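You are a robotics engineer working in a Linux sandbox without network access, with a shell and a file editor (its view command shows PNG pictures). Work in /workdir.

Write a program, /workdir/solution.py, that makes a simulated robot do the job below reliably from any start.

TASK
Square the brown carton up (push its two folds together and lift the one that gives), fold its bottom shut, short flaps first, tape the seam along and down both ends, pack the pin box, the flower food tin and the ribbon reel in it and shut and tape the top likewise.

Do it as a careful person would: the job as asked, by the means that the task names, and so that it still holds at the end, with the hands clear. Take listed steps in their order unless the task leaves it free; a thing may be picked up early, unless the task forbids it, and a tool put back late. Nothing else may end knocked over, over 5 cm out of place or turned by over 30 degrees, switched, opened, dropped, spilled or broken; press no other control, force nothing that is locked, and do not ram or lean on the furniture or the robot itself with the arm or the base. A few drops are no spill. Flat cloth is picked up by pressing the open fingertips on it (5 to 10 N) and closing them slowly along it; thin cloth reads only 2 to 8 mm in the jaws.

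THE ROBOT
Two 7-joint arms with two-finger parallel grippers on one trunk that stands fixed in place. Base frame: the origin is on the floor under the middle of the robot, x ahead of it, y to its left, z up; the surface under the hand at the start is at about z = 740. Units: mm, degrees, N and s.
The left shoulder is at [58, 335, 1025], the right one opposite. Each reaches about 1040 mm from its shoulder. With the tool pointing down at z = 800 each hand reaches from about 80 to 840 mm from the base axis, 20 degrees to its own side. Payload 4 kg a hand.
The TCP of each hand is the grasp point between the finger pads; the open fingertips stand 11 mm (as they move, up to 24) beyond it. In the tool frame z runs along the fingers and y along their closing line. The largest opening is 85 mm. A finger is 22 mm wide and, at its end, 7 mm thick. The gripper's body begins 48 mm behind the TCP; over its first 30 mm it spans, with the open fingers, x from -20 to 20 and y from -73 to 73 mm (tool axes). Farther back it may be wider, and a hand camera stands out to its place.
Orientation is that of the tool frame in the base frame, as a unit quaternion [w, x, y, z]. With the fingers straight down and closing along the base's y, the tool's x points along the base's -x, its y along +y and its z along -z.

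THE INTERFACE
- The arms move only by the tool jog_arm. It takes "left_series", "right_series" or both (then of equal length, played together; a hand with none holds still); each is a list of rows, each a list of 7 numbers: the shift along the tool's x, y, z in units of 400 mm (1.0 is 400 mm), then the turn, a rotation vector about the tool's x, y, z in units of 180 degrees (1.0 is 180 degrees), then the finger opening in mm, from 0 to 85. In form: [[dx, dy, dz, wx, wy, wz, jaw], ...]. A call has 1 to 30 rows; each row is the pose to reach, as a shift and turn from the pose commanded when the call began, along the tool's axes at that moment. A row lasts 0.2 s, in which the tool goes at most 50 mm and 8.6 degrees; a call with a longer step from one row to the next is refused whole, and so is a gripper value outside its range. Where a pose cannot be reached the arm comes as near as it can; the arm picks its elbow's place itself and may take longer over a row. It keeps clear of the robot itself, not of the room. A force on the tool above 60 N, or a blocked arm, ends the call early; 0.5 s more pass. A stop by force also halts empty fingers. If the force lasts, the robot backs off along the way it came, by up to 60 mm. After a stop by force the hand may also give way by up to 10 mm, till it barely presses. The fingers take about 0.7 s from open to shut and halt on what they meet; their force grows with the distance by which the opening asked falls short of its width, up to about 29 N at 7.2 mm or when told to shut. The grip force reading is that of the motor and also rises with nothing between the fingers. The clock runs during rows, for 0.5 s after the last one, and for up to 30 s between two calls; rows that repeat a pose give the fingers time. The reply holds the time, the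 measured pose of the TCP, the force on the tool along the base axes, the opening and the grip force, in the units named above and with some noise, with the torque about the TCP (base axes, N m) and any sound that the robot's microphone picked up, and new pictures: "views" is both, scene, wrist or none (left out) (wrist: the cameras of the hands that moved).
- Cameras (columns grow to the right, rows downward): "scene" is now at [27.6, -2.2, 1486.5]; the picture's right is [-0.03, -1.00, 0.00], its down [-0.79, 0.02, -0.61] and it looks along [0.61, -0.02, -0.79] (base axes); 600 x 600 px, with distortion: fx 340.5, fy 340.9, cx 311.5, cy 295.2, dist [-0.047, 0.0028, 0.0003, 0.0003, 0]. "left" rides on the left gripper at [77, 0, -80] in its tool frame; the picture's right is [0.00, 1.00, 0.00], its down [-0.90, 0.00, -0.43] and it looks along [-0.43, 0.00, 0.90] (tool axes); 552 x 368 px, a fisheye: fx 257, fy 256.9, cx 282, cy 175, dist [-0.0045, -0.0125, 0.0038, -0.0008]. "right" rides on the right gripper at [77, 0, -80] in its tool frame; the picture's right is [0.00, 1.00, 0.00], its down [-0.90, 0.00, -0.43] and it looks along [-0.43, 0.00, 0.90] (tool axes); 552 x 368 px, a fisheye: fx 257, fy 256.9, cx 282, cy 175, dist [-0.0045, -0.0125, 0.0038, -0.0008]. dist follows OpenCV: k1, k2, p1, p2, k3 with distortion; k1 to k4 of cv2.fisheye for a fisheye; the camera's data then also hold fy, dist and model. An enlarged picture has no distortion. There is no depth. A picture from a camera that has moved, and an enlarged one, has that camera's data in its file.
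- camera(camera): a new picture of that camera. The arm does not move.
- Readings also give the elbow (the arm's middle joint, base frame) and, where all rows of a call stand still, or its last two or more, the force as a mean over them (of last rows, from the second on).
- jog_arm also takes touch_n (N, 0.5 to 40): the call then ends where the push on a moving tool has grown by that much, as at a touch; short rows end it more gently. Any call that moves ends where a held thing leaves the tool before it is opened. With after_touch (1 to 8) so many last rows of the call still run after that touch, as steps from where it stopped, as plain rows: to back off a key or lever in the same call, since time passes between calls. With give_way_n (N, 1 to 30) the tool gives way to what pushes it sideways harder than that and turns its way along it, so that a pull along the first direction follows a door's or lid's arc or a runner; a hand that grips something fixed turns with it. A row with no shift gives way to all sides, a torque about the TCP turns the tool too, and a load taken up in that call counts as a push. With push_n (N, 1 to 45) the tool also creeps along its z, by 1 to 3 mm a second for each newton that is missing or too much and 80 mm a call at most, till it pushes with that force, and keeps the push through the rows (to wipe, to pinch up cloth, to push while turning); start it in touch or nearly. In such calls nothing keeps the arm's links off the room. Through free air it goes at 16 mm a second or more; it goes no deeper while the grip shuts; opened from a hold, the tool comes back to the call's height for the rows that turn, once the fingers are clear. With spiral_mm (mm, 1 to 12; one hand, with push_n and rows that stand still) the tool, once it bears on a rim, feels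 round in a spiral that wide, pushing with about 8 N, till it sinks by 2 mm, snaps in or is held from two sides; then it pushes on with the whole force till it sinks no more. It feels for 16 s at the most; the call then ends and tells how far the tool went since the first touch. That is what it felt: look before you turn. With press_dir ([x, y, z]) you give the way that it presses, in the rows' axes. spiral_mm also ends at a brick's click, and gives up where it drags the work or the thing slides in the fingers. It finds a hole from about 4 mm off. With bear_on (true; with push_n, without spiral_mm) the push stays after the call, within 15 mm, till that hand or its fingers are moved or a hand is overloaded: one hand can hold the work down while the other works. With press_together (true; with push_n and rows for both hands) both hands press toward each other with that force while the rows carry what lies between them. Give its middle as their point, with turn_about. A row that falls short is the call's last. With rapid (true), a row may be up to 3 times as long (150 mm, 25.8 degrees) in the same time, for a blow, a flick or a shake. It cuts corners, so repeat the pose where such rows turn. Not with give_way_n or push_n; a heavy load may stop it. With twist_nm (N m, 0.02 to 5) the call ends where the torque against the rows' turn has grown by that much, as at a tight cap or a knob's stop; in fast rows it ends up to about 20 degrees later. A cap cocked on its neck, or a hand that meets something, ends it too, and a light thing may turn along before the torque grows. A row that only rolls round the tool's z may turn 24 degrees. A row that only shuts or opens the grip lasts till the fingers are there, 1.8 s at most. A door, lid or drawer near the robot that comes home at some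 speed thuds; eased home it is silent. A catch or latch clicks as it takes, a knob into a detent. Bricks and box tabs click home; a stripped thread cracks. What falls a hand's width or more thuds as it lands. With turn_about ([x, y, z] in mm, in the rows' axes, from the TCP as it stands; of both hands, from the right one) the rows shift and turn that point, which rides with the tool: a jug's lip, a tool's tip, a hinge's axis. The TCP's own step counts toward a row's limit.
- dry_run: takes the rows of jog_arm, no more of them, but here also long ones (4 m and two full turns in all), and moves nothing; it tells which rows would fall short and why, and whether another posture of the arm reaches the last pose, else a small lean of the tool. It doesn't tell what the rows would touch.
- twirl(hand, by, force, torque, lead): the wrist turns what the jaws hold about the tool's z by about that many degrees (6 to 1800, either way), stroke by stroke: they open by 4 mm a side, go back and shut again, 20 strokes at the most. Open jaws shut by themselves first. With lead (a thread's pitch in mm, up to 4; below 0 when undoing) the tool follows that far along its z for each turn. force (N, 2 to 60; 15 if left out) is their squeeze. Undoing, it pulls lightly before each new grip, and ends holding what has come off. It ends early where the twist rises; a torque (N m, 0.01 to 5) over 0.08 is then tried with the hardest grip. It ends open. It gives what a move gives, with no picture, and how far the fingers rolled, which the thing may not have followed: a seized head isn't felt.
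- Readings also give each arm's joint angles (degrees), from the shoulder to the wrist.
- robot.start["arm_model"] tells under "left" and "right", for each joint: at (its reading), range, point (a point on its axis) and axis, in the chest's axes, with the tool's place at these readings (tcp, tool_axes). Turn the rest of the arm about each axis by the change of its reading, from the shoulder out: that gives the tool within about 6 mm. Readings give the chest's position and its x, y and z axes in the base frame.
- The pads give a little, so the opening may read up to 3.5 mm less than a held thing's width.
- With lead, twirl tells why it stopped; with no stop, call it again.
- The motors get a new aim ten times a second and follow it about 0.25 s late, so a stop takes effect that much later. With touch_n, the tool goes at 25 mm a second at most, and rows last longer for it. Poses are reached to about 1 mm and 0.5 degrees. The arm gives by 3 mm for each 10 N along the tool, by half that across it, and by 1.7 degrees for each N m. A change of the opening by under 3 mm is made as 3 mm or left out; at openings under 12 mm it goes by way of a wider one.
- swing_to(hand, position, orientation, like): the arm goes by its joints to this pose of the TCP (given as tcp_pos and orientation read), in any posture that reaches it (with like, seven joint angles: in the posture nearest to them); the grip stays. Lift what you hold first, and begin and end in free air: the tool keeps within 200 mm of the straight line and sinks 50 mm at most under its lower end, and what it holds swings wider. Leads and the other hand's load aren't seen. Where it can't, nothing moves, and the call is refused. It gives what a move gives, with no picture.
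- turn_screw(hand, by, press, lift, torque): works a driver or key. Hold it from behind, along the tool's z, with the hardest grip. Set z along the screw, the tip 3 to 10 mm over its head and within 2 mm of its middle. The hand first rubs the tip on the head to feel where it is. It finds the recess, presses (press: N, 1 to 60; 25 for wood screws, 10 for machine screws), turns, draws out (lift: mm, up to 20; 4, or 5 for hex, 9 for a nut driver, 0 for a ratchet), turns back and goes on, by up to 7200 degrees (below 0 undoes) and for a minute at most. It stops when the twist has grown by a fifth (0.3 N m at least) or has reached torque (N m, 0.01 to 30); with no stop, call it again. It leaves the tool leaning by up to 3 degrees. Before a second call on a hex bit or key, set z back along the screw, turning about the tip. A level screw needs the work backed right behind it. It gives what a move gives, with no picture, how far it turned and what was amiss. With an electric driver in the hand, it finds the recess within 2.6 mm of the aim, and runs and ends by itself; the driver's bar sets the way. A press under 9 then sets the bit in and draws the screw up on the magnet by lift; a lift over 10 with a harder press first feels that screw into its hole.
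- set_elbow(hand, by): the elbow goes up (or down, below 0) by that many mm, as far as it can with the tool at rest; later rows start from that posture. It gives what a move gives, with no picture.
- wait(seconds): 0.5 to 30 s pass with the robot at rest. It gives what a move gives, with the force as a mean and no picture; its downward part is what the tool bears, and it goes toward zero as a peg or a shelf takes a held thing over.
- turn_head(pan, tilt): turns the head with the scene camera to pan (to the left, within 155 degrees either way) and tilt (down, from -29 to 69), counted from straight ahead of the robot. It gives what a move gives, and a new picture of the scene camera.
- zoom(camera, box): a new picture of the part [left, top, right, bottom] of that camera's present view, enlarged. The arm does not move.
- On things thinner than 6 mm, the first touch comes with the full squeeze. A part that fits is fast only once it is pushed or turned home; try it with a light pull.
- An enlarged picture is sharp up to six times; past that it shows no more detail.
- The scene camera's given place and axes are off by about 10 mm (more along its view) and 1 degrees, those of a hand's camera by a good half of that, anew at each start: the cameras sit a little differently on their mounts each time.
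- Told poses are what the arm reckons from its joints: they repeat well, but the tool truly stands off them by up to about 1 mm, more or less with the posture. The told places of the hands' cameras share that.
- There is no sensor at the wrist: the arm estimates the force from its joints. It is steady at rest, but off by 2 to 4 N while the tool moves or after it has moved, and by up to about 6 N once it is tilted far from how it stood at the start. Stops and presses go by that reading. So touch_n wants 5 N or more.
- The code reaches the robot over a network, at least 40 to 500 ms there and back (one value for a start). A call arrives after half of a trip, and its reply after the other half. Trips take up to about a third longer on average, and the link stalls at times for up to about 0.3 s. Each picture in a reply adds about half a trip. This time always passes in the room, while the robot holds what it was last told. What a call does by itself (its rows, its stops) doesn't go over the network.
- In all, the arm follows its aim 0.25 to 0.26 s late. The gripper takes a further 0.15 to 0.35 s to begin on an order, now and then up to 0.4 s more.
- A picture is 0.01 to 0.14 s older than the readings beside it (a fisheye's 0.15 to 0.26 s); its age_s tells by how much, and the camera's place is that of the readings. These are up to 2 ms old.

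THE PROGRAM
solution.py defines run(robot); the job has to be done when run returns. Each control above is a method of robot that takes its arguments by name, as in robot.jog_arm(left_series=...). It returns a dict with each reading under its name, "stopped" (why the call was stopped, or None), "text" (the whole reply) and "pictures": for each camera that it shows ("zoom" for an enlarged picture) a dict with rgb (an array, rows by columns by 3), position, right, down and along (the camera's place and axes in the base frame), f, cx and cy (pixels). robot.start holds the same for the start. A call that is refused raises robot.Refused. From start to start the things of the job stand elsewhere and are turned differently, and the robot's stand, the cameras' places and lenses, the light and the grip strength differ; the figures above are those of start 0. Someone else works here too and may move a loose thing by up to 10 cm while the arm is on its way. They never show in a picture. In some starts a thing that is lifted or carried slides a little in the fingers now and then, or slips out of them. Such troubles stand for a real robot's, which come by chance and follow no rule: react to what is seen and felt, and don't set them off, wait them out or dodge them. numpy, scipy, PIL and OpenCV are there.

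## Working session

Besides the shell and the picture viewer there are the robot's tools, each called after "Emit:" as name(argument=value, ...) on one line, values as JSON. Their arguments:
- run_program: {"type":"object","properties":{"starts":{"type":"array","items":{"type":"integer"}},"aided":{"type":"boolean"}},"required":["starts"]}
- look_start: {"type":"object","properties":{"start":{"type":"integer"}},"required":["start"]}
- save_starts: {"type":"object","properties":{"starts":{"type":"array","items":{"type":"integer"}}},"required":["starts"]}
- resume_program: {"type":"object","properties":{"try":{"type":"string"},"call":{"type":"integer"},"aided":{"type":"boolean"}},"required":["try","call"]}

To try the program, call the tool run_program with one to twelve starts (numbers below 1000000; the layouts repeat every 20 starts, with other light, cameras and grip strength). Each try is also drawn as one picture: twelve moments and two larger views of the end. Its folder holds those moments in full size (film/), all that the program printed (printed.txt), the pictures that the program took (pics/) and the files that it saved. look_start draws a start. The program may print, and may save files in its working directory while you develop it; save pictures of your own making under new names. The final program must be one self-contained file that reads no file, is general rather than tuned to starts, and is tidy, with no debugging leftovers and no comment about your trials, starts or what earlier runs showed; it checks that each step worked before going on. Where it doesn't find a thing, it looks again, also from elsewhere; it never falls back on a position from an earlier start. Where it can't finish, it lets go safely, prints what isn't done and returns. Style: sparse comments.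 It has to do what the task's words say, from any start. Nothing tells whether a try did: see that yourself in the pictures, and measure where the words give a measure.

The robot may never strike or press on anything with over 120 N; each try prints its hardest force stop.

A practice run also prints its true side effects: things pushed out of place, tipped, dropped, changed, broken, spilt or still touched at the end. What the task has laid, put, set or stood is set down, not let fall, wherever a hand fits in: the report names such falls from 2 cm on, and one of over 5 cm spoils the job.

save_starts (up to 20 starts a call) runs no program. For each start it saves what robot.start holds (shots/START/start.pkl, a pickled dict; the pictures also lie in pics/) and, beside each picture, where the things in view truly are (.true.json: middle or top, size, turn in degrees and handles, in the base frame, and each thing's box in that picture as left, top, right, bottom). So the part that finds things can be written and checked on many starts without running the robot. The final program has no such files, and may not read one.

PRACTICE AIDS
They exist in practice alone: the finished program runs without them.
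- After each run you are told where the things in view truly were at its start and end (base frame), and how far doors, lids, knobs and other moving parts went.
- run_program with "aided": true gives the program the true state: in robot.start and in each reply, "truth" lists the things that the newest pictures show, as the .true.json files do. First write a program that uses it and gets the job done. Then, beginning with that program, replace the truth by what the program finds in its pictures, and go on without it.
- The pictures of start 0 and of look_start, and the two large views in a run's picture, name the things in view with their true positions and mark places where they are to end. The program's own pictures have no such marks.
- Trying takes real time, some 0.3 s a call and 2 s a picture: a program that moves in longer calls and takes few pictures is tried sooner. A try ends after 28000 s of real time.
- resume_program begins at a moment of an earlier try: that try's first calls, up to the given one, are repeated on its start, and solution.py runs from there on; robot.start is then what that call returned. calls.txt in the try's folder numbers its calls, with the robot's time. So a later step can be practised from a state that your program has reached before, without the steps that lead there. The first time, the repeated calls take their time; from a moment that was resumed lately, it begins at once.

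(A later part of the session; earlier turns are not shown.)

```bash
cd /workdir/dev; cat parts/e_plan.py; cat harness.py; cat ed.py build.sh
```

```text
# ---------------------------------------------------------------- planning

FLAT_HALF = vec(HALF_U + HALF_D, HINGE['long'] + FLAP)
HANDS_HALF = vec(HALF_U + HALF_D + 62, 70)
GRASP_HEIGHT = 20


def excess(value, low, high):
    return np.maximum(0, np.maximum(low - value, value - high))


def overlap(x, y, yaw, half, posts):
    """How deep the posts stand in a rectangle at each of these places; below 0, how far off they are."""
    dx, dy = posts[:, 0] - x[..., None], posts[:, 1] - y[..., None]
    c, s = cos(yaw)[..., None], sin(yaw)[..., None]
    u, h = abs(dx * c + dy * s) - half[0], abs(dy * c - dx * s) - half[1]
    distance = np.hypot(np.maximum(u, 0), np.maximum(h, 0)) + np.minimum(np.maximum(u, h), 0)
    return (posts[:, 2] - distance).max(-1)


def drag_route(start, fixed, movable, edge):
    """Places (x, y, yaw) by which the flat carton gets to lie across the robot with room at both folds.

    fixed is the posts that must not be touched, movable those of each thing that could be set aside.
    The route holds only the start if the carton lies well enough.
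    """
    cell, origin = vec(12, 12, 5), np.array((18, 20, 36))
    x, y, yaw = np.meshgrid(*[at + size * np.arange(-k, k) for at, size, k in zip(start, cell, origin)], indexing='ij')
    flat, hands = (overlap(x, y, yaw, half, fixed) for half in (FLAT_HALF, HANDS_HALF))
    final = (8 * excess(wrap(yaw, -90), -96, -84) + 2 * excess(x, max(470, edge + 110), 590) + excess(y, -215, -70)
             + 1.5 * np.maximum(np.maximum(flat, hands) + 15, 0) + 10 * np.maximum(np.maximum(flat, hands), 0))
    toll = 0.5 * np.maximum(flat + 8, 0) + 0.3 * excess(x, edge + 85, 720)
    for posts in movable:
        flat, hands = (overlap(x, y, yaw, half, posts) for half in (FLAT_HALF, HANDS_HALF))
        final += 30 * ramp(np.maximum(flat, hands), -12, 0)
        toll += 2 * ramp(flat, 0, 10)
    toll[[0, -1]] = toll[:, [0, -1]] = 1e6
    steps = np.stack(np.meshgrid(*[(-1, 0, 1)] * 3, indexing='ij'), -1)
    cost = final
    for _ in range(60):
        cost = np.minimum(final, toll + ndimage.grey_erosion(cost, structure=-norm(steps), mode='wrap'))
    route = [origin]
    while cost[tuple(route[-1] % cost.shape)] < final[tuple(route[-1] % cost.shape)] and len(route) < 70:
        options = [(cost[tuple((route[-1] + step) % cost.shape)] + norm(step), tuple(step))
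                   for step in steps.reshape(-1, 3) if step.any()]
        route.append(route[-1] + min(options)[1])
    if final[tuple(origin)] - final[tuple(route[-1] % cost.shape)] < 45:
        route = route[:1]
    return start + (route - origin) * cell


def hindrance(route, posts):
    """How deep the posts stand in the flat carton's way or where the hands need room at its folds."""
    return max(overlap(*route.T, FLAT_HALF, posts).max() - 12, overlap(*route[-1:].T, HANDS_HALF, posts).max())


def free_spot(thing, route, posts, edge):
    """The nearest place for a thing that is clear of the carton's route and of other things."""
    options = []
    for x in np.arange(edge + 50, 680, 15):
        for y in np.arange(60, 275, 15):
            shift = at_height((x, y), thing.place.p[2]) - thing.place.p
            moved = thing.posts() + (*shift[:2], 0, 0)
            room = (gaps(moved[:, :3] * (1, 1, 0), posts).min(1) - moved[:, 2]).min()
            options.append((norm(shift) + 8 * max(0, hindrance(route, moved) + 25) + 4 * max(0, 50 - room), shift))
    return min(options, key=lambda option: option[0])[1]


def work_spot(posts, edge, foot):
    """Where the carton can be turned and taped: clear of the table's edge, the leaflet and loose things."""
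    spots = np.stack(np.meshgrid(np.arange(470, 590, 5.), np.arange(-190, -85, 5.), TABLE), -1).reshape(-1, 3)
    cost = (3 * excess(spots[:, 0], edge + 116, foot - 209) + 0.15 * norm(spots - vec(510, -135, TABLE))
            + np.maximum(0, 175 - gaps(spots, posts).min(1)))
    return spots[cost.argmin()]


def holding(middle, camera, lean, roll, jaw):
    """The left hand's pose with this point between the pads."""
    R = rot(camera, roll) @ leaning(-camera, lean, camera)
    return Pose(middle - R[:, 2] * 8, R, jaw)


def best_grasp(thing, stowing, posts):
    """The pose in which to take a thing, and its lean."""
    yaws = heading(thing.place.R[:, 0]) + np.arange(0, 360, thing.symmetry or 15)
    options = []
    for yaw in yaws:
        for lean in stowing.leans:
            for roll in (0, -10, 10, -18, 18):
                height = TABLE + GRASP_HEIGHT + 45 * abs(sin(roll))
                pose = holding(at_height(thing.place.p, height), direction(yaw), lean, roll, stowing.width + 22)
                wrist = tilt_and_yaw('left', pose.R)[1]
                room = min(clearance(shifted(pose, Z * lift), posts) for lift in (0, 40))
                cost = (abs(roll) + 0.3 * abs(lean) + 4 * excess(room, 12, np.inf) + 2 * excess(wrist, 0, 280)
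                        + 0.03 * abs(wrist - 90 * (1 + stowing.facing))
                        + 2000 * excess(stretch('left', shifted(pose, Z * 60)), 0.42, 0.95))
                options.append((cost, pose, lean))
    return min(options, key=lambda option: option[0])[1:]


import sys,os,glob,pickle,time,traceback,re
sys.path.insert(0,'/workdir/dev')
from vis import *
import prog
class Proxy:
    def __init__(s,robot):
        s._r=robot; s.start=robot.start; s.Refused=robot.Refused; s.t=robot.start['time']; s.truth={}; s.n=0; s.shot=None; s.log=open('moves.txt','w'); s.last=robot.start
    def __getattr__(s,k):
        f=getattr(s._r,k)
        def call(**kw):
            r=f(**kw); s.t=r.get('time',s.t)
            if 'left_tcp_pos' in r: s.last=r
            if r.get('pictures'):
                t=r.get('truth') or []
                s.truth={o['name'].replace('brown carton ',''):o for o in (t['things'] if isinstance(t,dict) else t)}
            if k=='zoom':
                s.shot=r['pictures']['zoom']; s.n+=1
                d=dict(s.shot); d['rgb']=cv2.imencode('.png',d['rgb'])[1]
                pickle.dump(dict(shot=d,truth=s.truth,t=s.t,r={a:b for a,b in s.last.items() if a.startswith(('left_','right_'))},camera=kw['camera']),open('z%02d.pkl'%s.n,'wb'))
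            ex=' // '.join(l for l in r['text'].split('\n') if not l.startswith(('time','left_','right_','chest','head','truth','stops so far')) and 'joints allow a turn' not in l)
            if k=='jog_arm':
                who=[f.name+':%d'%f.lineno for f in traceback.extract_stack() if f.filename.endswith('prog.py') and f.name not in ('play','move','together','shift')][-2:]
                o='[%.1f] %s'%(s.t,'>'.join(who))
                for h in SIDE:
                    if h+'_series' not in kw and norm(np.array(r[h+'_contact_force']))>5: o+=' | (%s F%s)'%(h[0],np.array(r[h+'_contact_force']))
                    if h+'_series' in kw: o+=' | %s%d %s F%s M%s w%.1f q%s'%(h[0],len(kw[h+'_series']),np.round(r[h+'_tcp_pos']).astype(int),np.array(r[h+'_contact_force']),np.round(np.array(r[h+'_moment'])*100).astype(int),r[h+'_gripper_width'],np.round(r[h+'_joint angles']).astype(int))
                s.log.write(re.sub(r'\s+',' ',o).replace('[ ','[')+(' !! '+ex if ex else '')+'\n'); s.log.flush()
                if 'out of reach' in ex or (r['stopped'] and 'left the tool' not in ex): print('   ![%.0f] %s %s'%(s.t,who[-1],ex[:330]),flush=True)
            return r
        return call
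FL={BOTTOM:['front bottom flap','right bottom flap','back bottom flap','left bottom flap'],TOP:['front top flap','right top flap','back top flap','left top flap']}
def true_frame(t):
    h=u=None
    for k in ('right wall','back wall','left wall'):
        if k in t: h=-vec(*t[k]['axis'])
    for k,sg in (('front bottom flap',-1),('front top flap',1),('back bottom flap',1),('back top flap',-1)):
        if k in t: u=sg*vec(*t[k]['axis']); break
    if h is None or u is None or 'brown carton' not in t: return None
    R=frame(np.cross(u,h),u)
    return Place(vec(*t['brown carton']['centre'])+R[:,2]*71.75,R)
def compare(job,thing,t):
    o='%s %s yaw %.1f'%(thing.name,thing.place.p,heading(thing.place.R[:,0] if abs(thing.place.R[2,0])<.7 else thing.place.R[:,2]))
    if thing is job.carton:
        o+=' skew %d'%thing.skew; f=true_frame(t)
        if f and 'left wall' in t: sk=t['left wall']['now']; f=Place(f.p+f.R@vec(cos(sk),0,sin(sk)-1)*70,f.R)
        if f: o+=' ERR %s %s'%((thing.middle() if 'left wall' in t else thing.place.p)-f.p,np.degrees(rotvec(thing.place.R@f.R.T)))
        if 'left wall' in t: o+=' true skew %d'%t['left wall']['now']
        if t: o+=' folds '+' '.join('/'.join(str(int(t[k]['now'])) if k in t else '?' for k in FL[e]) for e in FL)
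    else:
        c=[v for k,v in t.items() if k.endswith(thing.name) and 'centre' in v]
        if c: o+=' ERR %s %.1f'%(thing.place.p-c[0]['centre'],(heading(thing.place.R[:,0])-c[0]['yaw']+90)%180-90 if thing.symmetry else 0)+(' tilt %d'%c[0]['tilt'] if c[0]['tilt']>2 else '')
    return o
def instrument(job,px):
    def save(pic,items,tag): cv2.imwrite('v%02d_%s.jpg'%(px.n,tag.replace(' ','_')),draw(px.shot,pic,items))
    last={}
    look=job.eyes.look
    def look2(*a): last['p']=look(*a); return last['p']
    job.eyes.look=look2
    def wrapm(name,after):
        f=getattr(job,name)
        def g(*a):
            try: r=f(*a)
            except Failed:
                after(None,*a); raise
            after(r,*a); return r
        setattr(job,name,g)
    def loc(r,thing):
        p=last['p']; print('  [%.0f] z%02d %.2f %s'%(px.t,px.n,p.score(thing.model,thing.place),compare(job,thing,px.truth)),'' if r else 'FAILED',flush=True); save(p,[(thing.model,thing.place)],thing.name)
    wrapm('locate',loc)
    wrapm('measure_skew',lambda r,*a: loc(1,job.carton))
    wrapm('measure_folds',lambda r,*a: (print('   folds',r),loc(1,job.carton)))
    def gun(r):
        tool=job.arms.pose('right'); h=job.gun_in_hand; pl=Place(tool.p+tool.R@h.p,tool.R@h.R); o=''
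        g=px.truth.get('red tape gun')
        if g:
            c=(vec(*g['centre'])-tool.p)@tool.R; v=(vec(*g['centre'])-g['handles'][0])@tool.R; o='true %s tau %.1f'%(c,np.degrees(np.arctan2(v[2],v[0])))
        print('  [%.0f] z%02d %.2f gun in hand'%(px.t,px.n,last['p'].score(GUN,pl)),h.p,r,o,flush=True); save(last['p'],[(GUN,pl)],'held')
    wrapm('measure_gun',gun)
    def tp(r,picture,stations):
        right=np.cross(Z,job.carton.seam()); line=np.array([job.on_lid(*q) for q in stations])
        m,*fl=(np.log(np.median(picture.sample(picture.rgb,np.array([line+right*o for o in os])),(0,1))) for os in ((-12,-6,6,12),(36,40,44),(-36,-40,-44)))
        print('   tape',stations[0],r,[np.round(100*(m-f)).astype(int).tolist() for f in fl])
    wrapm('shows_tape',tp)
    def held(r,thing):
        t=job.arms.pose('left')
        if 'left' in job.arms.carrying:
            for k,v in px.truth.items():
                if 'centre' in v and norm(v['centre']-t.p)<45: print('   held',k,(v['centre']-t.p)@t.R,'tilt',v['tilt'],'yaw',v['yaw'],'w',t.jaw)
    wrapm('locate',held)
def state(job):
    d={k:v for k,v in job.__dict__.items() if k not in ('arms','eyes','troubles') and not callable(v)}
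    for k in ('arms','eyes'): d[k]={a:b for a,b in getattr(job,k).__dict__.items() if a!='robot' and not callable(b)}
    return d
def begin(robot):
    px=Proxy(robot); first=0
    if robot.start['time']>1:
        best=None
        for f in glob.glob('/workdir/runs/*/step_*.pkl'):
            if abs(float(f.split('_')[-1][:-4])-robot.start['time'])<.06:
                d=pickle.load(open(f,'rb'))
                if all(norm(np.subtract(d['arms']['reply'][h+'_tcp_pos'],robot.start[h+'_tcp_pos']))<1 for h in SIDE) and (best is None or f>best[0]): best=f,d
        print('state',best[0]); first=int(best[0].split('_')[-2]); d=best[1]
        job=Job.__new__(Job); job.arms=Arms.__new__(Arms); job.eyes=Eyes.__new__(Eyes)
        for k in ('arms','eyes'): getattr(job,k).__dict__.update(d.pop(k)); getattr(job,k).robot=px
        job.__dict__.update(d); job.carton.__dict__.setdefault('squared',first>2); job.troubles=Failed,robot.Refused
        fresh=[Carton(),tape_gun(),leaflet(),*goods()]
        for a,b in zip([job.gun,job.leaflet,*job.goods],fresh[1:]): a.model=b.model; a.discs=b.discs
        job.goods=dict(zip(job.goods,goods().values()))
    else: job=Job(px)
    instrument(job,px)
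    return job,px,first
def far_view(job,px):
    R=frame(vec(.1,-.7,-.7),Z); a=job.arms
    job.stand_by(left=90,right=-90); a.fly({'left':Pose(job.on_lid(-145,40)+Y*120,R,85)},hold=1); job.eyes.look_from('left'); print('  far view z%02d'%px.n); job.stand_by(left=90,right=-90)
def go(robot,last=99,retry=True):
    import builtins
    log=open('log.txt','w'); out=builtins.print
    def pr(*a,**k):
        k.pop('flush',None); out(*a,**k,file=log,flush=True); t=' '.join(map(str,a))
        if t.startswith(('Trying','FAILED','== end','Not')): out(t[:200],flush=True)
    builtins.print=pr
    job,px,first=begin(robot); t0=time.time()
    init=Failed.__init__
    def note(self,*a):
        init(self,*a); print('   !! [%.1f] %s @ %s'%(px.t,a,' > '.join('%s:%d'%(f.name,f.lineno) for f in traceback.extract_stack() if f.filename.endswith('prog.py'))))
    Failed.__init__=note
    for i,(name,f,*a) in list(enumerate(job.steps()))[first:last+1]:
        pickle.dump(state(job),open('step_%02d_%.1f.pkl'%(i,px.t),'wb'))
        print('== %d %s  t=%.1f real=%d'%(i,name,px.t,time.time()-t0),flush=True)
        try:
            if retry:
                if not job.attempt(name,f,*a): print('Not done: step',i,name); job.attempt('let go',job.let_go); return job,px
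            else: f(*a)
        except Failed as e:
            print('FAILED',e); print(' > '.join('%s:%d'%(f.name,f.lineno) for f in traceback.extract_tb(e.__traceback__) if f.filename.endswith('prog.py'))); px.camera(camera='scene'); return job,px
        if i==13 and job.leaflet.posts()[:,0].min()>740: far_view(job,px)
        if i==0: print('  mount',job.eyes.mount)
        if i==1: print('  edge %.0f leaflet %s white %s'%(job.edge,job.leaflet.place.p,job.eyes.white))
    pickle.dump(state(job),open('step_%02d_%.1f.pkl'%(i+1,px.t),'wb'))
    print('== end t=%.1f real=%d'%(px.t,time.time()-t0))
    return job,px
def mid(robot,run,step):
    """A job in the middle of a step: the state of that step's beginning, the arms as they are."""
    px=Proxy(robot); d=pickle.load(open(glob.glob('/workdir/runs/%s/step_%02d_*.pkl'%(run,step))[0],'rb'))
    job=Job.__new__(Job); job.eyes=Eyes.__new__(Eyes); job.eyes.__dict__.update(d.pop('eyes')); job.eyes.robot=px
    d.pop('arms'); job.__dict__.update(d); job.arms=Arms(px); job.arms.aim={h:job.arms.pose(h) for h in SIDE}
    instrument(job,px); return job,px
def tape_state(job,px,free,tag=''):
    a=job.arms; s=job.carton.seam(); w=np.cross(Z,s); t=a.pose('right'); h=job.gun_in_hand; R=t.R@h.R; r=t.p+t.R@(h.p+h.R@ROLLER)-job.on_lid(0,0); F=a.force('right')-free
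    print('%s roller s%.1f w%.1f z%.1f pitch %.1f | F s%.1f w%.1f z%.1f M%s L%s %s'%(tag,r@s,r@w,r[2],np.degrees(np.arctan2(R[:,0]@s,-R[2,0])),F@s,F@w,F[2],a.moment('right')*100,a.force('left'),a.heard),flush=True); a.heard.clear()
def true_gun(job,px):
    t=job.arms.pose('right'); job.eyes.look(job.on_lid(130,0),170); g=px.truth.get('red tape gun')
    if g:
        c=(vec(*g['centre'])-t.p)@t.R; v=(vec(*g['centre'])-g['handles'][0])@t.R; print('   z%02d true gun %s tau %.1f'%(px.n,c,np.degrees(np.arctan2(v[2],v[0]))),'carton',true_frame(px.truth) and true_frame(px.truth).p)
import subprocess
def rep(part,old,new):
    import glob
    p=glob.glob('/workdir/dev/parts/%s_*.py'%part)[0]; s=open(p).read()
    assert s.count(old)==1,(s.count(old),old[:80])
    open(p,'w').write(s.replace(old,new))
def between(part,start,end,new):
    import glob
    p=glob.glob('/workdir/dev/parts/%s_*.py'%part)[0]; s=open(p).read()
    assert s.count(start)==1,(s.count(start),start)
    a=s.index(start); b=s.index(end,a+1) if end else len(s)
    open(p,'w').write(s[:a]+new+s[b:])
def build():
    subprocess.run('sh /workdir/dev/build.sh; cd /workdir/dev; python3 -c "import prog"; wc -l prog.py; awk \'length>120{print FILENAME": "FNR" long"}\' prog.py',shell=True)
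cd /workdir/dev; cat parts/[a-z]_*.py > prog.py
```

```bash
cd /workdir/dev; sed -n 1,400p parts/f_job.py
```

```text
# ---------------------------------------------------------------- the job

SEAM_YAW = -170
TAIL = 49
FOUND = 0.55
TRIES = 4


class Job:
    def __init__(self, robot):
        self.arms, self.eyes = Arms(robot), Eyes(robot)
        self.carton, self.gun, self.leaflet, self.goods = Carton(), tape_gun(), leaflet(), goods()
        self.troubles = Failed, robot.Refused
        self.edge = self.spot = None
        self.put_back = {}
        self.gun_in_hand = None

    # ---- looking

    def loose(self):
        return [self.gun] + [thing for thing in self.goods if not thing.packed]

    def around(self, thing):
        return np.vstack([other.posts() for other in (self.carton, self.leaflet, *self.loose()) if other is not thing])

    def park(self):
        self.arms.fly({hand: Pose(vec(430, -60 + side * 400, 1060), down(side * 180), self.arms.aim[hand].jaw)
                       for hand, side in SIDE.items()})

    def calibrate(self):
        eye, views = np.array(self.eyes.scene['position']), []
        for x, z in ((440, 1100), (580, 880), (400, 880)):
            goals = {}
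            for hand, side in SIDE.items():
                p = vec(x, -110 + side * 150, z)
                back = unit(eye - p)
                goals[hand] = Pose(p, frame(np.cross(back, np.cross(-side * Y, back)), back), CALIBRATION_JAW)
            self.arms.fly(goals, hold=2)
            views.append((self.eyes.shot(vec(x, -110, z), 270), [self.arms.pose(hand) for hand in SIDE]))
        if self.eyes.calibrate(views) > 2.5:
            raise Failed('the camera does not agree with the hands')

    def survey(self):
        self.park()
        picture = self.eyes.overview()
        line = picture.fit(TABLE_EDGE, Place(vec(370, -130, TABLE), np.eye(3)), 130, 8)
        self.edge = line.p[0] - (line.p[1] + 130) * line.R[0, 1] / line.R[1, 1]
        starts = [Place(vec(x, y, self.leaflet.place.p[2]), np.eye(3)) for x in (700, 830) for y in (-250, -50)]
        self.leaflet.place = picture.best(self.leaflet.model, [
            picture.fit(self.leaflet.model, start, 110, 20, finest=1) for start in starts])
        for thing in [self.carton] + self.loose():
            self.find(thing, picture)

    def find(self, thing, picture):
        """Search the overview for a thing and, failing that, the hands' views of the table."""
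        for hand, y in ((None, 0), ('left', 120), ('left', -130), ('right', -420)):
            if hand:
                self.arms.fly({hand: Pose(vec(520, y, 1150), down(SIDE[hand] * 180), 85)})
                picture = self.eyes.look_from(hand)
                self.park()
            place = picture.best(thing.model, [picture.search(thing, rest) for rest in thing.rests()])
            if picture.score(thing.model, place) > FOUND:
                thing.place = place
                self.locate(thing)
                return
        raise Failed(f'the {thing.name} is not to be seen')

    def locate(self, thing):
        """Measure a thing's place anew; it may have been moved. Returns the picture."""
        for _ in range(3):
            before = thing.middle()
            picture = self.eyes.look(before, thing.radius() + 50)
            place = picture.best(thing.model, [picture.fit(thing.model, thing.place, reach, min(turn, thing.symmetry))
                                               for reach, turn in ((14, 5), (110, 35))])
            if picture.score(thing.model, place) < FOUND:
                break
            thing.place = place
            if norm(thing.middle() - before) < 45:
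                if thing is self.carton and thing.skew < 10:
                    self.tell_ends(picture)
                if thing is self.carton and thing.squared:
                    self.fit_skew(picture, np.clip(thing.skew + np.array((-2, 0, 2)), 82, 96), 8, 2)
                return picture
        raise Failed(f'the {thing.name} is not where it was')

    def tell_ends(self, picture):
        """The slots between the upper flaps of the flat carton lie off its middle, toward the short wall."""
        carton = self.carton
        slots = np.array([(HALF_D - HALF_U, end * h, 4) for end in (BOTTOM, TOP) for h in range(60, 115, 5)])
        shade = picture.rgb.sum(2)
        lines = [np.array([carton.middle() + (slots + X * k) @ (R @ carton.place.R).T for k in range(-5, 6)])
                 for R in (np.eye(3), rot(Z, 180))]
        this_way, other_way = (np.ptp(np.log(picture.sample(shade, line) + 0.01).mean(1)) for line in lines)
        if other_way > this_way:
            turned_round = Place(carton.place.p + carton.place.R[:, 0] * 2 * HALF_D, rot(Z, 180) @ carton.place.R)
            carton.place = picture.fit(carton.model, turned_round, 14, 5)

    def fit_skew(self, picture, angles, reach, turn):
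        """Keep the angle of opening at which the carton fits the picture best. Returns that fit's score."""
        carton = self.carton
        fits = {}
        for skew in angles:
            model = carton_model(skew, carton.folds)
            place = picture.fit(model, carton.place, reach, turn, finest=0.5)
            fits[skew] = picture.score(model, place), place
        carton.skew = max(fits, key=lambda skew: fits[skew][0])
        score, carton.place = fits[carton.skew]
        carton.reshape()
        return score

    def measure_skew(self):
        """Measure how far the lying carton stands open."""
        picture = self.eyes.look(at_height(self.carton.place.p, TABLE + HALF_D), 270)
        if self.fit_skew(picture, range(2, 100, 3), 14, 4) < FOUND + 0.2:
            self.fit_skew(picture, range(2, 100, 5), 110, 25)
            if self.fit_skew(picture, range(2, 100, 3), 14, 4) < FOUND:
                raise Failed('the carton is not where it was')

    def measure_folds(self, picture, end, flaps):
        carton = self.carton
        for i in flaps:
            scores = {}
            for carton.folds[end][i] in range(0, 100, 3):
                scores[carton.folds[end][i]] = picture.score(carton_model(carton.skew, carton.folds), carton.place)
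            carton.folds[end][i] = max(scores, key=scores.get)
        carton.reshape()
        carton.place = picture.fit(carton.model, carton.place, 5, 2)
        return [carton.folds[end][i] for i in flaps]

    def approach(self, thing, hover):
        """Bring the hands over a thing and look again from there."""
        for _ in range(3):
            before = thing.place
            self.arms.fly(hover())
            self.locate(thing)
            if norm(thing.place.p - before.p) + 100 * norm(rotvec(before.R.T @ thing.place.R)) < 15:
                return
            self.arms.shift({hand: Z * 60 for hand in hover()})
        raise Failed(f'the {thing.name} does not stay in place')

    def stand_by(self, **yaws):
        """Both hands beside and above the carton, pointing down, at these yaws or as they are."""
        middle = at_height(self.carton.middle(), max(self.carton.place.p[2] + 150, 960))
        self.arms.fly({hand: Pose(middle + Y * side * 270,
                                  down(yaws.get(hand, tilt_and_yaw(hand, self.arms.aim[hand].R)[1])),
                                  self.arms.aim[hand].jaw) for hand, side in SIDE.items()})

    # ---- squaring up

    def arrange(self):
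        """Drag the flat carton under two fingertips till its folds face the hands, with room for them."""
        for _ in range(9):
            start = vec(*self.carton.middle()[:2], heading(self.carton.place.R[:, 0]))
            fixed = np.vstack([self.leaflet.posts()[:21], self.gun.posts()])
            route = drag_route(start, fixed, [thing.posts() for thing in self.goods], self.edge)
            thing = max(self.goods, key=lambda thing: hindrance(route, thing.posts()))
            if hindrance(route, thing.posts()) > 0:
                self.set_aside(thing, route)
            elif len(route) > 1:
                self.drag(route[np.maximum.accumulate(abs(route[:, 2] - start[2])) <= 60])
            else:
                return
            self.park()
            picture = self.eyes.overview()
            self.locate(self.carton)
            for thing in self.loose():
                thing.place = picture.fit(thing.model, thing.place, 70, min(thing.symmetry, 25))
        raise Failed('there is no room at the folds')

    def set_aside(self, thing, route):
        self.pick(thing)
        shift = free_spot(thing, route, self.around(thing), self.edge)
        self.put_back['left'] = shifted(self.put_back['left'], shift)
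        self.arms.shift({'left': Z * 60})
        self.set_down('left', 70)
        thing.place = Place(thing.place.p + shift, thing.place.R)

    def drag(self, route):
        def spots(stage, bearing):
            u, h = 135 * cos(bearing), 92 * sin(bearing)
            return {hand: vec(*stage[:2], TABLE + np.interp(side * u, (-HALF_U - HALF_D, -30), (7, 12)))
                    + rot(Z, stage[2]) @ vec(u, h, 0) * side for hand, side in SIDE.items()}

        def merit(bearing):
            pairs = np.array([list(spots(stage, bearing).values()) for stage in route])
            return (pairs[:, 0, 1] - pairs[:, 1, 1]).min() - 4 * excess(pairs[..., 0], self.edge + 30, 680).max()

        def hands(stage, lift):
            return {hand: touching(leaning(-Y * SIDE[hand], 12, Y * SIDE[hand]), 0, spot + Z * lift, Z)
                    for hand, spot in spots(stage, bearing).items()}

        bearing = max(range(0, 360, 10), key=merit)
        before = self.carton.middle()
        self.stand_by(left=270, right=-270)
        self.arms.fly(hands(route[0], 70))
        self.locate(self.carton)
        if norm(self.carton.middle() - before) > 20:
            return
        self.arms.together([hands(route[0], 6)])
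        self.arms.together([hands(route[0], -4)], step=4, hold=1)
        route[1:-1] = (route[:-2] + route[1:-1] + route[2:]) / 3
        lag = route[-1] - route[-2]
        beyond = route[-1] + 6 * lag / norm(lag * (1, 1, 2))
        self.arms.together([hands(stage, -4) for stage in (*route[1:], beyond)], step=14, hold=1)
        self.arms.together([hands(route[-1], 10), hands(route[-1], 120)])
        R = rot(Z, route[-1][2])
        self.carton.place = Place(vec(*route[-1][:2], self.carton.place.p[2]) - R[:, 0] * HALF_D, R)

    def at_fold(self, side, along, height, lean):
        """A hand with the inner edges of its fingertips at a line across the lying carton."""
        p, R = self.carton.place
        outward = -side * R[:, 0]
        hand = leaning(-outward, lean, outward)
        return Pose(at_height(p, TABLE + height) + R[:, 0] * along - hand @ vec(-11, 0, tip_length(70)), hand, 70)

    def opening(self, skew):
        """The hands at the folds as the carton opens, pressing less the further it is open."""
        press = np.interp(skew, (10, 20, 30, 45, 90), (18, 13, 9, 6, 4))
        lean = np.interp(skew, (25, 75), (8, 27))
        behind = HALF_U + np.interp(skew, (10, 60, 90), (0, 2, 4))
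        height = BOARD + 2 * HALF_D * sin(skew) - np.interp(skew, (30, 75), (0, 7))
        return {'left': self.at_fold(1, press - behind, 22 * sin(lean) + 0.7, lean),
                'right': self.at_fold(-1, HALF_U + 2 * HALF_D * cos(skew) + 4 * sin(skew) - press, height, 15)}

    def push_folds(self, rise):
        """Push the folds together and lift the right one. Returns whether it gave."""
        arms, carton = self.arms, self.carton

        def hands(press, lift):
            return {'left': self.at_fold(1, press - HALF_U, 3.3 + lift, 8),
                    'right': self.at_fold(-1, HALF_U + 2 * HALF_D * cos(carton.skew) - press,
                                          2 * HALF_D * sin(carton.skew) + rise + lift, 15)}

        def span():
            left, right = (arms.pose(hand).p + arms.pose(hand).R @ vec(-11, 0, tip_length(70)) for hand in SIDE)
            return norm(left - right)

        def squeeze():
            return (arms.force('left') - arms.force('right')) @ Y

        self.approach(carton, lambda: hands(-9, 75))
        arms.together([hands(-9, 55)])
        if arms.together([hands(-8, 10)], step=5, touch_n=10):
            raise Failed('something is in the way of the fingers')
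        arms.together([hands(-8, 0)], step=5)
        arms.together([hands(18, 0)], step=5, hold=2)
        if squeeze() < 20:
            raise Failed('the folds are not between the hands')
        flat = span()
        lifted = [self.opening(carton.skew + k) for k in (6, 10, 15)]
        arms.together(lifted, step=3, hold=2)
        if 300 < span() < flat - 2 and squeeze() > 12:
            return True
        arms.together(lifted[::-1] + [hands(4, 0), hands(-9, 0), hands(-9, 75)], step=8)
        return False

    def open_up(self):
        arms, carton = self.arms, self.carton
        self.stand_by(left=270, right=-270)
        if not any(self.push_folds(rise) for rise in (4.6, 6.1, 3.1)):
            raise Failed('the folds do not give')
        arms.together([self.opening(skew) for skew in range(carton.skew + 20, 90, 5)], step=8, turn=3, hold=1)
        u = carton.place.R[:, 0]
        arms.move({'right': [shifted(self.opening(skew)['right'], u * 12) for skew in range(80, 29, -10)]}, step=15)
        arms.shift({'right': u * 50 + Z * 130})
        self.measure_skew()
        if carton.skew < 25:
            raise Failed('the carton fell flat again')

    def on_corner(self, skew, sink, lean, jaw, back=0):
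        """The right hand astride the upper right corner, with one fingertip on the upper wall."""
        p, R = self.carton.place
        u = R[:, 0]
        spot = at_height(p, TABLE + 7.7 - sink) + u * (HALF_U - 35) + 2 * HALF_D * (u * cos(skew) + Z * sin(skew))
        hand = leaning(-u, lean, R[:, 1])
        return Pose(spot + (u * cos(lean) - Z * sin(lean)) * jaw / 2 - hand[:, 2] * (tip_length(jaw) + back), hand, jaw)

    def bend_over(self):
        """The folds spring back, so they are bent well past square and brought back."""
        arms, carton = self.arms, self.carton
        u = carton.place.R[:, 0]

        def pushing(skew, back=0):
            half = min(skew, 90) / 2
            jaw = 2 * (35 * sin(half) + 3.9 * cos(half))
            return self.on_corner(skew, np.interp(skew, (70, 95), (0, 9)), 90 - half, jaw, back)

        def drawing(skew, sink):
            # Nearer upright the fingertip would fold under.
            return self.on_corner(skew, sink, np.interp(skew, (105, 130), (33, 22)), 80)

        backstop = self.opening(90)['left']
        if norm(arms.aim['left'].p - backstop.p) > 15:
            self.stand_by(left=270, right=-180)
            arms.fly({'left': shifted(backstop, Z * 90 - u * 15)})
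            arms.move({'left': [shifted(backstop, -u * 12), shifted(backstop, -u * 4)]}, step=12)
        arms.fly({'right': shifted(pushing(carton.skew, 55), Z * 70)})
        arms.move({'right': [pushing(carton.skew, 45)]})
        arms.move({'right': [pushing(skew) for skew in np.linspace(carton.skew, 95, 19)]}, step=8)
        arms.move({'right': [between(pushing(95), drawing(95, 10), k) for k in np.linspace(0.1, 1, 10)]}, hold=2)
        arms.move({'left': [shifted(arms.aim['left'], Z * 10 - u * 15), shifted(arms.aim['left'], Z * 190 - u * 110)]})
        arms.move({'right': [drawing(skew, np.interp(skew, (105, 130), (10, 6))) for skew in range(98, 138, 3)]},
                  hold=16)
        arms.move({'right': [drawing(skew, 4) for skew in range(135, 89, -5)]}, hold=1)
        arms.move({'right': [drawing(90, -10), drawing(90, -90)]}, step=20)
        self.stand_by(left=90, right=-90)
        self.measure_skew()

    def square(self):
        carton = self.carton
        if carton.skew < 10:
            self.arrange()
        if carton.skew < 25:
            self.open_up()
        for slack in (5, 5, 9):
            self.bend_over()
            carton.squared = abs(carton.skew - 90) < slack
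            if carton.squared:
                return
        raise Failed('the carton does not stay square')

    # ---- turning the carton

    def roll(self):
        """Tip the carton a quarter turn away from the robot between both hands, and set it on the work spot."""
        arms, carton = self.arms, self.carton
        axis = np.argmax(abs(carton.place.R[1]))
        if axis == 1:
            raise Failed('the carton lies with its ends toward the hands')
        off_middle = 25 if abs(carton.place.R[2, 2]) > 0.9 else 0
        half = (HALF_U if axis == 0 else HALF_D) + BOARD + 0.2

        def hands(middle, across, degrees, gap):
            up = rot(across, degrees - 45) @ Z
            grip = middle + rot(across, degrees) @ Z * off_middle
            poses = {}
            for hand, side in SIDE.items():
                R = frame(-side * across * cos(40) - up * sin(40), up)
                poses[hand] = Pose(grip + side * across * (half + gap) - R @ vec(11, 0, tip_length(60)), R, 60)
            return poses

        def across():
            return toward(carton.place.R[:, axis], Y)

        self.spot = work_spot(np.vstack([thing.posts() for thing in self.loose()]), self.edge,
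                              self.leaflet.posts()[:, 0].min() - 10)
        self.stand_by(left=90, right=-90)
        self.approach(carton, lambda: hands(carton.middle() + Z * 60, across(), 0, 70))
        start, first = carton.middle(), across()
        depths = [carton.extent(rot(first, -degrees) @ -Z) for degrees in range(0, 91, 10)]
        carry, goal = TABLE + max(depths) + 11, at_height(self.spot, TABLE + depths[-1])
        arms.together([hands(start, first, 0, 25)])
        free = arms.force('left') - arms.force('right')
        arms.together([hands(start, first, 0, -4.5)], step=6, hold=2)
        if (arms.force('left') - arms.force('right') - free) @ first < 5:
            arms.together([hands(start, first, 0, -7)], step=6, hold=2)
            half -= 2.5
        arms.together([hands(at_height(start, carry), first, 0, -4.5)], step=15)
        arms.together([hands(at_height(start + (goal - start) * k, carry), unit(first + (Y - first) * k), 90 * k, -4.5)
                       for k in (1 / 3, 2 / 3, 1)], step=20, turn=6)
        arms.together([hands(goal + Z * 10, Y, 90, -4.5)], step=15)
        arms.together([hands(goal, Y, 90, -4.5)], step=4, hold=1)
        arms.together([hands(goal, Y, 90, 10)], step=4)
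        arms.together([hands(goal, Y, 90, 30), hands(goal + Z * 60, Y, 90, 70)])
        carton.place = Place(goal, rot(Y, 90) @ rot(Z, 90 - heading(first)) @ carton.place.R)
        self.stand_by(left=90, right=-90)
        self.locate(carton)

    def turn_up(self, end):
        for _ in range(3):
            if self.carton.place.R[2, 1] * end < 0.9:
                self.roll()

    def swivel(self, by):
        """Turn the standing carton on the table by a pinch on a long flap."""
        arms, carton = self.arms, self.carton
        flap = toward(carton.place.R[:, 2], rot(Z, -by / 2) @ vec(-1, -1, 0))
        yaw = min((wrap(heading(flap) + k, -180) for k in (90, -90)), key=lambda yaw: abs(yaw + by / 2 + 200))

        def pinch(share, lift=0, jaw=0):
            p, R = carton.middle(), carton.place.R
            out = rot(Z, by * share) @ toward(R[:, 2], flap)
            point = p + (at_height(self.spot, p[2]) - p) * share + out * (HALF_D + BOARD / 2)
            along = toward(np.cross(Z, out), direction(yaw + by * share))
            return Pose(point + Z * (HINGE['long'] + FLAP - 8 + lift), frame(-Z, -along), jaw)

        self.stand_by(right=yaw)
        arms.move({'right': [shifted(arms.aim['right'], Z * max(0, pinch(0, 70).p[2] - arms.aim['right'].p[2]))]})
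        self.approach(carton, lambda: {'right': pinch(0, 70, 40)})
        if arms.move({'right': [pinch(0, 40, 40), pinch(0, 0, 40)]}, step=10, touch_n=10):
            raise Failed('the fingers met the flap')
        if not 1.5 < arms.grip('right', 0) < 9:
            raise Failed('the flap is not between the fingers')
        arms.move({'right': [pinch(share) for share in np.linspace(0, 1, 15)[1:]]}, step=20)
        arms.grip('right', 40)
        arms.move({'right': [pinch(1, 70, 40)]})
        arms.shift({'right': -Y * 150})
        carton.place = Place(at_height(self.spot, carton.place.p[2]), rot(Z, by) @ carton.place.R)

    def face(self, yaw):
```

```bash
cd /workdir/dev; sed -n 401,900p parts/f_job.py
```

```text
        """Turn the carton till its seam runs at this yaw."""
        for _ in range(3):
            by = (yaw - heading(self.carton.place.R[:, 0]) + 90) % 180 - 90
            if abs(by) < 9 and norm((self.carton.middle() - self.spot)[:2]) < 25:
                return
            if abs(by) > 60 and (by > 0) != (abs(cos(yaw)) > 0.7):
                by -= 180 * np.sign(by)
            self.swivel(by)
            self.stand_by()
            self.locate(self.carton)
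        raise Failed('the carton does not turn')

    # ---- flaps

    def on_flap(self, kind, outward, fold, off, radius, R):
        """Shut fingertips on the outside of a flap of the upper end."""
        hinge = self.carton.middle() + Z * HINGE[kind] + outward * (HALF_U if kind == 'short' else HALF_D)
        normal = outward * cos(fold) + Z * sin(fold)
        return touching(R, 0, hinge + (Z * cos(fold) - outward * sin(fold)) * radius + normal * (BOARD + off), normal)

    def fold_short(self, end):
        """The short flaps spring back too, so they are pushed deep into the carton."""
        arms, carton = self.arms, self.carton

        def hands(fold, off=0, lift=0):
            poses = {}
            for hand, side in SIDE.items():
                outward = toward(carton.place.R[:, 0], Y * side)
                R = leaning(-outward, np.interp(fold, (100, 150), (15, 10)), outward)
                poses[hand] = shifted(self.on_flap('short', outward, fold, off, 48, R), Z * lift)
            return poses

        self.turn_up(end)
        self.face(-90)
        for deepest in (165, 168):
            self.stand_by(left=270, right=-270)
            self.approach(carton, lambda: hands(0, 45, 50))
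            arms.together([hands(0, 20)])
            arms.together([hands(fold) for fold in np.linspace(0, deepest, 21)], step=10, hold=3)
            arms.together([hands(fold) for fold in range(deepest - 10, 60, -10)], step=12)
            arms.together([hands(60, 0, 90)])
            self.stand_by()
            carton.folds[end][1::2] = 85, 85
            carton.reshape()
            folds = self.measure_folds(self.locate(carton), end, (1, 3))
            if min(folds) >= 80:
                return
        if min(folds) < 75:
            raise Failed('the short flaps do not stay down')

    def fold_long(self, end):
        arms, carton = self.arms, self.carton

        def hands(fold, off=0, lift=0):
            poses = {}
            for hand, side in SIDE.items():
                outward = toward(carton.place.R[:, 2], Y * side)
                pose = self.on_flap('long', outward, fold, off, np.interp(fold, (0, 90), (56, 46)),
                                    leaning(-outward, 42, Z))
                poses[hand] = shifted(pose, Z * lift)
            return poses

        self.face(SEAM_YAW)
        self.stand_by(left=100, right=-80)
        self.approach(carton, lambda: hands(0, 70, 30))
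        arms.together([hands(0, 15)])
        arms.together([hands(fold) for fold in range(0, 101, 5)], step=6, hold=2)
        arms.together([hands(fold) for fold in range(90, 30, -10)], step=10)
        arms.together([hands(30, 50, 20)])
        self.stand_by()
        carton.folds[end][::2] = 47, 47
        carton.reshape()
        if min(self.measure_folds(self.locate(carton), end, (0, 2))) < 33:
            raise Failed('the long flaps are not folded')

    # ---- taping

    def take_gun(self):
        arms, gun = self.arms, self.gun

        def grasp(lift):
            return Pose(gun.place.p + gun.place.R @ GUN_GRIP + Z * lift, frame(-Z, gun.place.R[:, 0]), 50)

        self.stand_by(right=-180)
        self.approach(gun, lambda: {'right': grasp(130)})
        arms.move({'right': [grasp(65)]})
        if arms.move({'right': [grasp(0)]}, step=5, touch_n=10):
            raise Failed('the fingers met the tape gun')
        if not 18 < arms.grip('right', 0) < 27:
            raise Failed('the tape gun is not in the fingers')
        arms.carrying.add('right')
        self.put_back.setdefault('right', grasp(2))
        arms.shift({'right': Z * 270}, step=30)

    def set_down(self, hand, above=240):
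        """Put what the hand took back where it lay."""
        arms, goal = self.arms, self.put_back[hand]
        arms.fly({hand: shifted(goal, Z * above)._replace(jaw=0)})
        arms.move({hand: [shifted(goal, Z * above / 2)._replace(jaw=0)]})
        arms.move({hand: [shifted(goal, Z * 10)._replace(jaw=0)]}, step=12)
        arms.carrying.discard(hand)
        arms.move({hand: [goal._replace(jaw=0)]}, step=5, hold=1)
        arms.grip(hand, goal.jaw)
        del self.put_back[hand]
        arms.shift({hand: Z * 130})

    @staticmethod
    def gun_attitude(seam, pitch):
        """Hanging nose down in the seam's plane; pitch swings the nose along the seam."""
        return frame(np.cross(Z, seam), seam * sin(pitch) - Z * cos(pitch))

    def right_gun(self):
        """The gun droops in the jaws. Swing it against a left fingertip till it hangs square to the hand."""
        arms = self.arms
        seam, middle = direction(SEAM_YAW), vec(430, -150, 1200)
        right = np.cross(Z, seam)

        def swung(degrees):
            return rot(Y, -degrees) @ np.diag([1., -1, -1])

        def hand(degrees):
            return Pose(middle, self.gun_attitude(seam, 0) @ swung(degrees).T, 0)

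        R = leaning(right, 80, Z)
        stop = Pose(middle - Z * 95 - seam * 12 - right * (GUN_HEIGHT + 2) - R[:, 2] * tip_length(0), R, 0)
        arms.fly({'right': Pose(vec(450, -350, 1130), down(heading(right) - 180), 0),
                  'left': shifted(stop, -right * 150)})
        arms.move({'right': [hand(45)], 'left': [shifted(stop, -right * 60)]})
        arms.move({'left': [stop]})
        arms.move({'right': [hand(-17)]}, turn=4, hold=2)
        arms.move({'left': [shifted(stop, -right * 160)]})
        self.gun_in_hand = Place(-swung(-16) @ GUN_GRIP, swung(-16))

    def measure_gun(self):
        """Measure how the gun sits in the jaws. Returns by how much it is swung, in degrees."""
        tool, held = self.arms.pose('right'), self.gun_in_hand
        guess = Place(tool.p + tool.R @ held.p, tool.R @ held.R)
        picture = self.eyes.look(guess.p, 190)
        place = picture.fit(GUN, guess, 24, 20, tool.R[:, [2, 0, 1]])
        if picture.score(GUN, place) < FOUND:
            raise Failed('the tape gun does not sit in the jaws as it should')
        self.gun_in_hand = Place((place.p - tool.p) @ tool.R, tool.R.T @ place.R)
        return np.degrees(np.arctan2(self.gun_in_hand.R[2, 0], self.gun_in_hand.R[0, 0]))

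    def on_lid(self, along, height):
        return self.carton.middle() + self.carton.seam() * along + Z * (HINGE['long'] + BOARD / 2 + height)

    def roller_at(self, along, height, pitch):
        held = self.gun_in_hand
        R = self.gun_attitude(self.carton.seam(), pitch) @ held.R.T
        return Pose(self.on_lid(along, height) - R @ (held.p + held.R @ ROLLER), R, 0)

    def run_roller(self, *stations, step=4):
        self.arms.move({'right': [self.roller_at(*station) for station in stations]}, step=step, turn=3, hold=2)

    def hold_lid(self, along, R):
        """Press both long flaps down with the left hand, a finger on either side of the seam."""
        def hand(height):
            return touching(R, 56, self.on_lid(along, height), Z)

        self.arms.fly({'left': shifted(hand(90), Y * 150)})
        self.arms.move({'left': [hand(90), hand(55)]})
        self.arms.move({'left': [hand(-10.5)]}, step=6, hold=1)

    def leave_lid(self):
        pose = self.arms.aim['left']
        self.arms.move({'left': [shifted(pose, Z * 45), shifted(pose, Z * 70 + Y * 190)]}, step=25)

    def tape_far_end(self, right):
        """Feel for the far wall by the torque on the hand and roll up it. Returns the roller's station."""
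        arms, wall = self.arms, -HALF_U - BOARD - ROLLER_RADIUS
        for torque in (1.1, 1.4):
            self.run_roller((wall - 12, -TAIL, 5), step=10)
            free, along = arms.moment('right') @ right, wall + 5
            for _ in range(5):
                self.run_roller((along, -TAIL, 5))
                missing = torque - (arms.moment('right') @ right - free)
                if missing < 0.1:
                    break
                along += min(4, missing / 0.1)
            arms.heard.clear()
            self.run_roller((along, -30, 5), (along, -14, 2))
            if 'rip' in arms.heard:
                return along
            self.run_roller((wall - 12, -14, 5))
        raise Failed('the tape does not take on the far end')

    def tape_near_end(self):
        """Swing clear round the edge, which would catch the roller, and roll down the near wall under a steady push."""
        arms, seam, clear = self.arms, self.carton.seam(), HALF_U + BOARD + ROLLER_RADIUS + 9
        self.run_roller((clear - 14, 12, -54), (clear, 0, -66), (clear, -15, -76))
        heights = [-15] * 11 + [*np.linspace(-17, 2 - TAIL, 14)] + [2 - TAIL] * 5
        arms.play({'right': [self.roller_at(clear, height, -76) for height in heights]},
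                  push_n=max(1.0, float(6 + arms.force('right') @ seam)),
                  press_dir=(-seam @ arms.aim['right'].R).tolist())
        arms.forget_aims()

    def lay_tape(self):
        arms, seam = self.arms, self.carton.seam()
        right, end = np.cross(Z, seam), HALF_U + BOARD
        self.run_roller((-end - 35, -TAIL, 5), step=30)
        free = arms.force('right')
        self.hold_lid(25, leaning(-seam, 15, seam))
        along = self.tape_far_end(right)

        height = ROLLER_RADIUS - 3.5
        self.run_roller((along - 2, -3, -8), (along, 5, -12), (along / 2 - 46, height + 1, -15), step=3)
        for along, pitch in ((-88, -18), (-72, -20), (-52, -20), (-15, -24), (22, -30), (58, -38), (90, -46)):
            self.run_roller((along, height, pitch), step=6)
            height += np.clip(((arms.force('right') - free) @ Z - 8) / 4.5, -2, 4)
            if along == -52:
                self.leave_lid()
        self.hold_lid(-30, leaning(right, 25, -right))

        self.run_roller((end - 3, height, -49))
        self.tape_near_end()

        arms.heard.clear()
        self.run_roller((end + 27, -TAIL, -70), (end + 57, -10, -58), (end + 72, 40, -50), step=9)
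        if 'snap' not in arms.heard:
            self.run_roller((end + 80, 120, -45), step=12)
        self.leave_lid()

    def shows_tape(self, picture, stations):
        """Whether the card along this line differs from that on both sides of it as tape does."""
        right = np.cross(Z, self.carton.seam())
        line = np.array([self.on_lid(*station) for station in stations])
        middle, *flanks = (np.log(np.median(picture.sample(picture.rgb, np.array([
            line + right * offset for offset in offsets])), (0, 1)))
            for offsets in ((-12, -6, 6, 12), (36, 40, 44), (-36, -40, -44)))
        return min(norm(middle - flank) for flank in flanks) > 0.07

    def is_taped(self, end):
        carton = self.carton
        carton.folds[end] = [90] * 4
        carton.reshape()
        picture = self.locate(carton)
        lines = [[(along, 0) for along in range(start, start + 60, 5)] for start in (-95, -30, 35)]
        lines.append([(HALF_U + BOARD, -depth) for depth in range(30, 42, 2)])
        shut = min(self.measure_folds(picture, end, (0, 2))) > 80
        return shut and all(self.shows_tape(picture, line) for line in lines)

    def tape(self, end):
        arms = self.arms
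        self.take_gun()
        for _ in range(3):
            self.right_gun()
            self.locate(self.carton)
            arms.fly({'right': self.roller_at(-145, 95, 5)})
            if -26 < self.measure_gun() < -4:
                break
        else:
            raise Failed('the tape gun does not hang straight')
        self.lay_tape()
        arms.shift({'right': Z * 60 - Y * 170})
        self.set_down('right')
        self.stand_by(left=90)
        if not self.is_taped(end):
            raise Failed('the tape does not cover the seam')

    # ---- packing

    def pick(self, thing):
        """Take a thing with the left hand. Returns the hand's lean."""
        arms, stowing = self.arms, self.goods[thing]

        def grasp():
            return best_grasp(thing, stowing, self.around(thing))

        self.locate(thing)
        self.approach(thing, lambda: {'left': shifted(grasp()[0], Z * 100)})
        pose, lean = grasp()
        arms.fly({'left': shifted(pose, Z * 55)})
        if arms.move({'left': [pose]}, step=5, touch_n=10):
            raise Failed(f'the fingers met the {thing.name}')
        if abs(arms.grip('left', 0) - stowing.width) > 6:
            raise Failed(f'the {thing.name} is not in the fingers')
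        arms.carrying.add('left')
        self.put_back['left'] = shifted(pose, Z)
        arms.shift({'left': Z * 30}, step=10)
        return lean

    def pack(self, thing):
        arms, carton, stowing = self.arms, self.carton, self.goods[thing]
        if thing.packed:
            return
        self.face(180)
        self.park()
        lean = self.pick(thing)
        floor = TABLE + 2 * BOARD + 0.5

        def inside(station, lift, jaw=0):
            away = -carton.seam()
            point = at_height(carton.middle(), floor + GRASP_HEIGHT + lift) + away * station
            return holding(point, away * stowing.facing, lean, 0, jaw)

        above = inside(stowing.lower, 195)
        start = arms.aim['left']
        arms.move({'left': [start._replace(p=at_height(start.p + (above.p - start.p) * 0.1, above.p[2]))]}, step=30)
        self.locate(carton)
        arms.fly({'left': inside(stowing.lower, 195)})
        arms.move({'left': [inside(stowing.lower, 160)]}, step=15)
        met = arms.move({'left': [inside(stowing.lower, 12)]}, step=5, touch_n=12)
        if met and arms.pose('left').p[2] > inside(0, 45).p[2]:
            arms.move({'left': [inside(stowing.lower, 195)]}, step=15)
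            raise Failed(f'the {thing.name} does not go in')
        if not met:
            met = arms.move({'left': [inside(stowing.lower, 4), inside(stowing.slide, 3)]}, step=3, touch_n=8)
        if not met:
            arms.move({'left': [inside(stowing.slide, -1)]}, step=2, touch_n=6)
        arms.carrying.discard('left')
        arms.grip('left', stowing.width + 7)
        arms.shift({'left': Z * 45}, step=8)
        arms.move({'left': [inside(stowing.lower, 200, stowing.width + 7)]}, step=15)
        thing.place = Place(at_height(inside(stowing.slide, 0).p, floor + thing.height / 2), frame(Z, carton.seam()))
        picture = self.eyes.look_from('left')
        self.stand_by()
        if picture.score(thing.model, picture.fit(thing.model, thing.place, 25, min(thing.symmetry, 10))) < 0:
            raise Failed(f'the {thing.name} is not in the carton')
        thing.packed = True

    # ---- the whole

    def let_go(self):
        """Take the hands away upward and put back whatever they carry."""
        arms = self.arms
        arms.forget_aims()
        for hand in SIDE:
            if hand not in arms.carrying and arms.grip(hand, arms.aim[hand].jaw) > arms.aim[hand].jaw + 1.5:
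                arms.grip(hand, min(85, arms.pose(hand).jaw + 12))
        arms.move({hand: [shifted(pose, -pose.R[:, 2] * 12), shifted(pose, Z * max(20, 1060 - pose.p[2]))]
                   for hand, pose in arms.aim.items()}, step=20)
        arms.shift({hand: Y * max(0, 250 - side * (arms.aim[hand].p[1] + 130)) * side for hand, side in SIDE.items()})
        for hand in list(arms.carrying):
            self.set_down(hand)
        self.park()

    def take_stock(self):
        picture = self.eyes.overview()
        if not self.carton.squared:
            self.measure_skew()
        for thing in [self.carton] + self.loose():
            try:
                self.locate(thing)
            except Failed:
                self.find(thing, picture)

    def attempt(self, name, step, *arguments):
        for tries in range(TRIES):
            try:
                if tries:
                    self.let_go()
                if tries and self.edge:
                    self.take_stock()
                step(*arguments)
                return True
            except self.troubles as trouble:
                print(f'Trying to {name}: {trouble}')
        return False

    def steps(self):
        def shut(end, name):
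            return [(f'fold the short {name} flaps', self.fold_short, end),
                    (f'fold the long {name} flaps', self.fold_long, end), (f'tape the {name}', self.tape, end)]

        return [('calibrate the camera', self.calibrate), ('find the things', self.survey),
                ('square the carton up', self.square), ('stand it bottom up', self.turn_up, BOTTOM),
                *shut(BOTTOM, 'bottom'), ('turn it over', self.turn_up, TOP),
                *[(f'pack the {thing.name}', self.pack, thing) for thing in self.goods],
                *shut(TOP, 'top'), ('take the hands away', self.park)]


def run(robot):
    job = Job(robot)
    steps = job.steps()
    while steps and job.attempt(*steps[0]):
        steps.pop(0)
    if steps:
        job.attempt('let go', job.let_go)
        print('Not done:', '; '.join(step[0] for step in steps))
    else:
        print('Done: the carton is packed and taped shut.')
```

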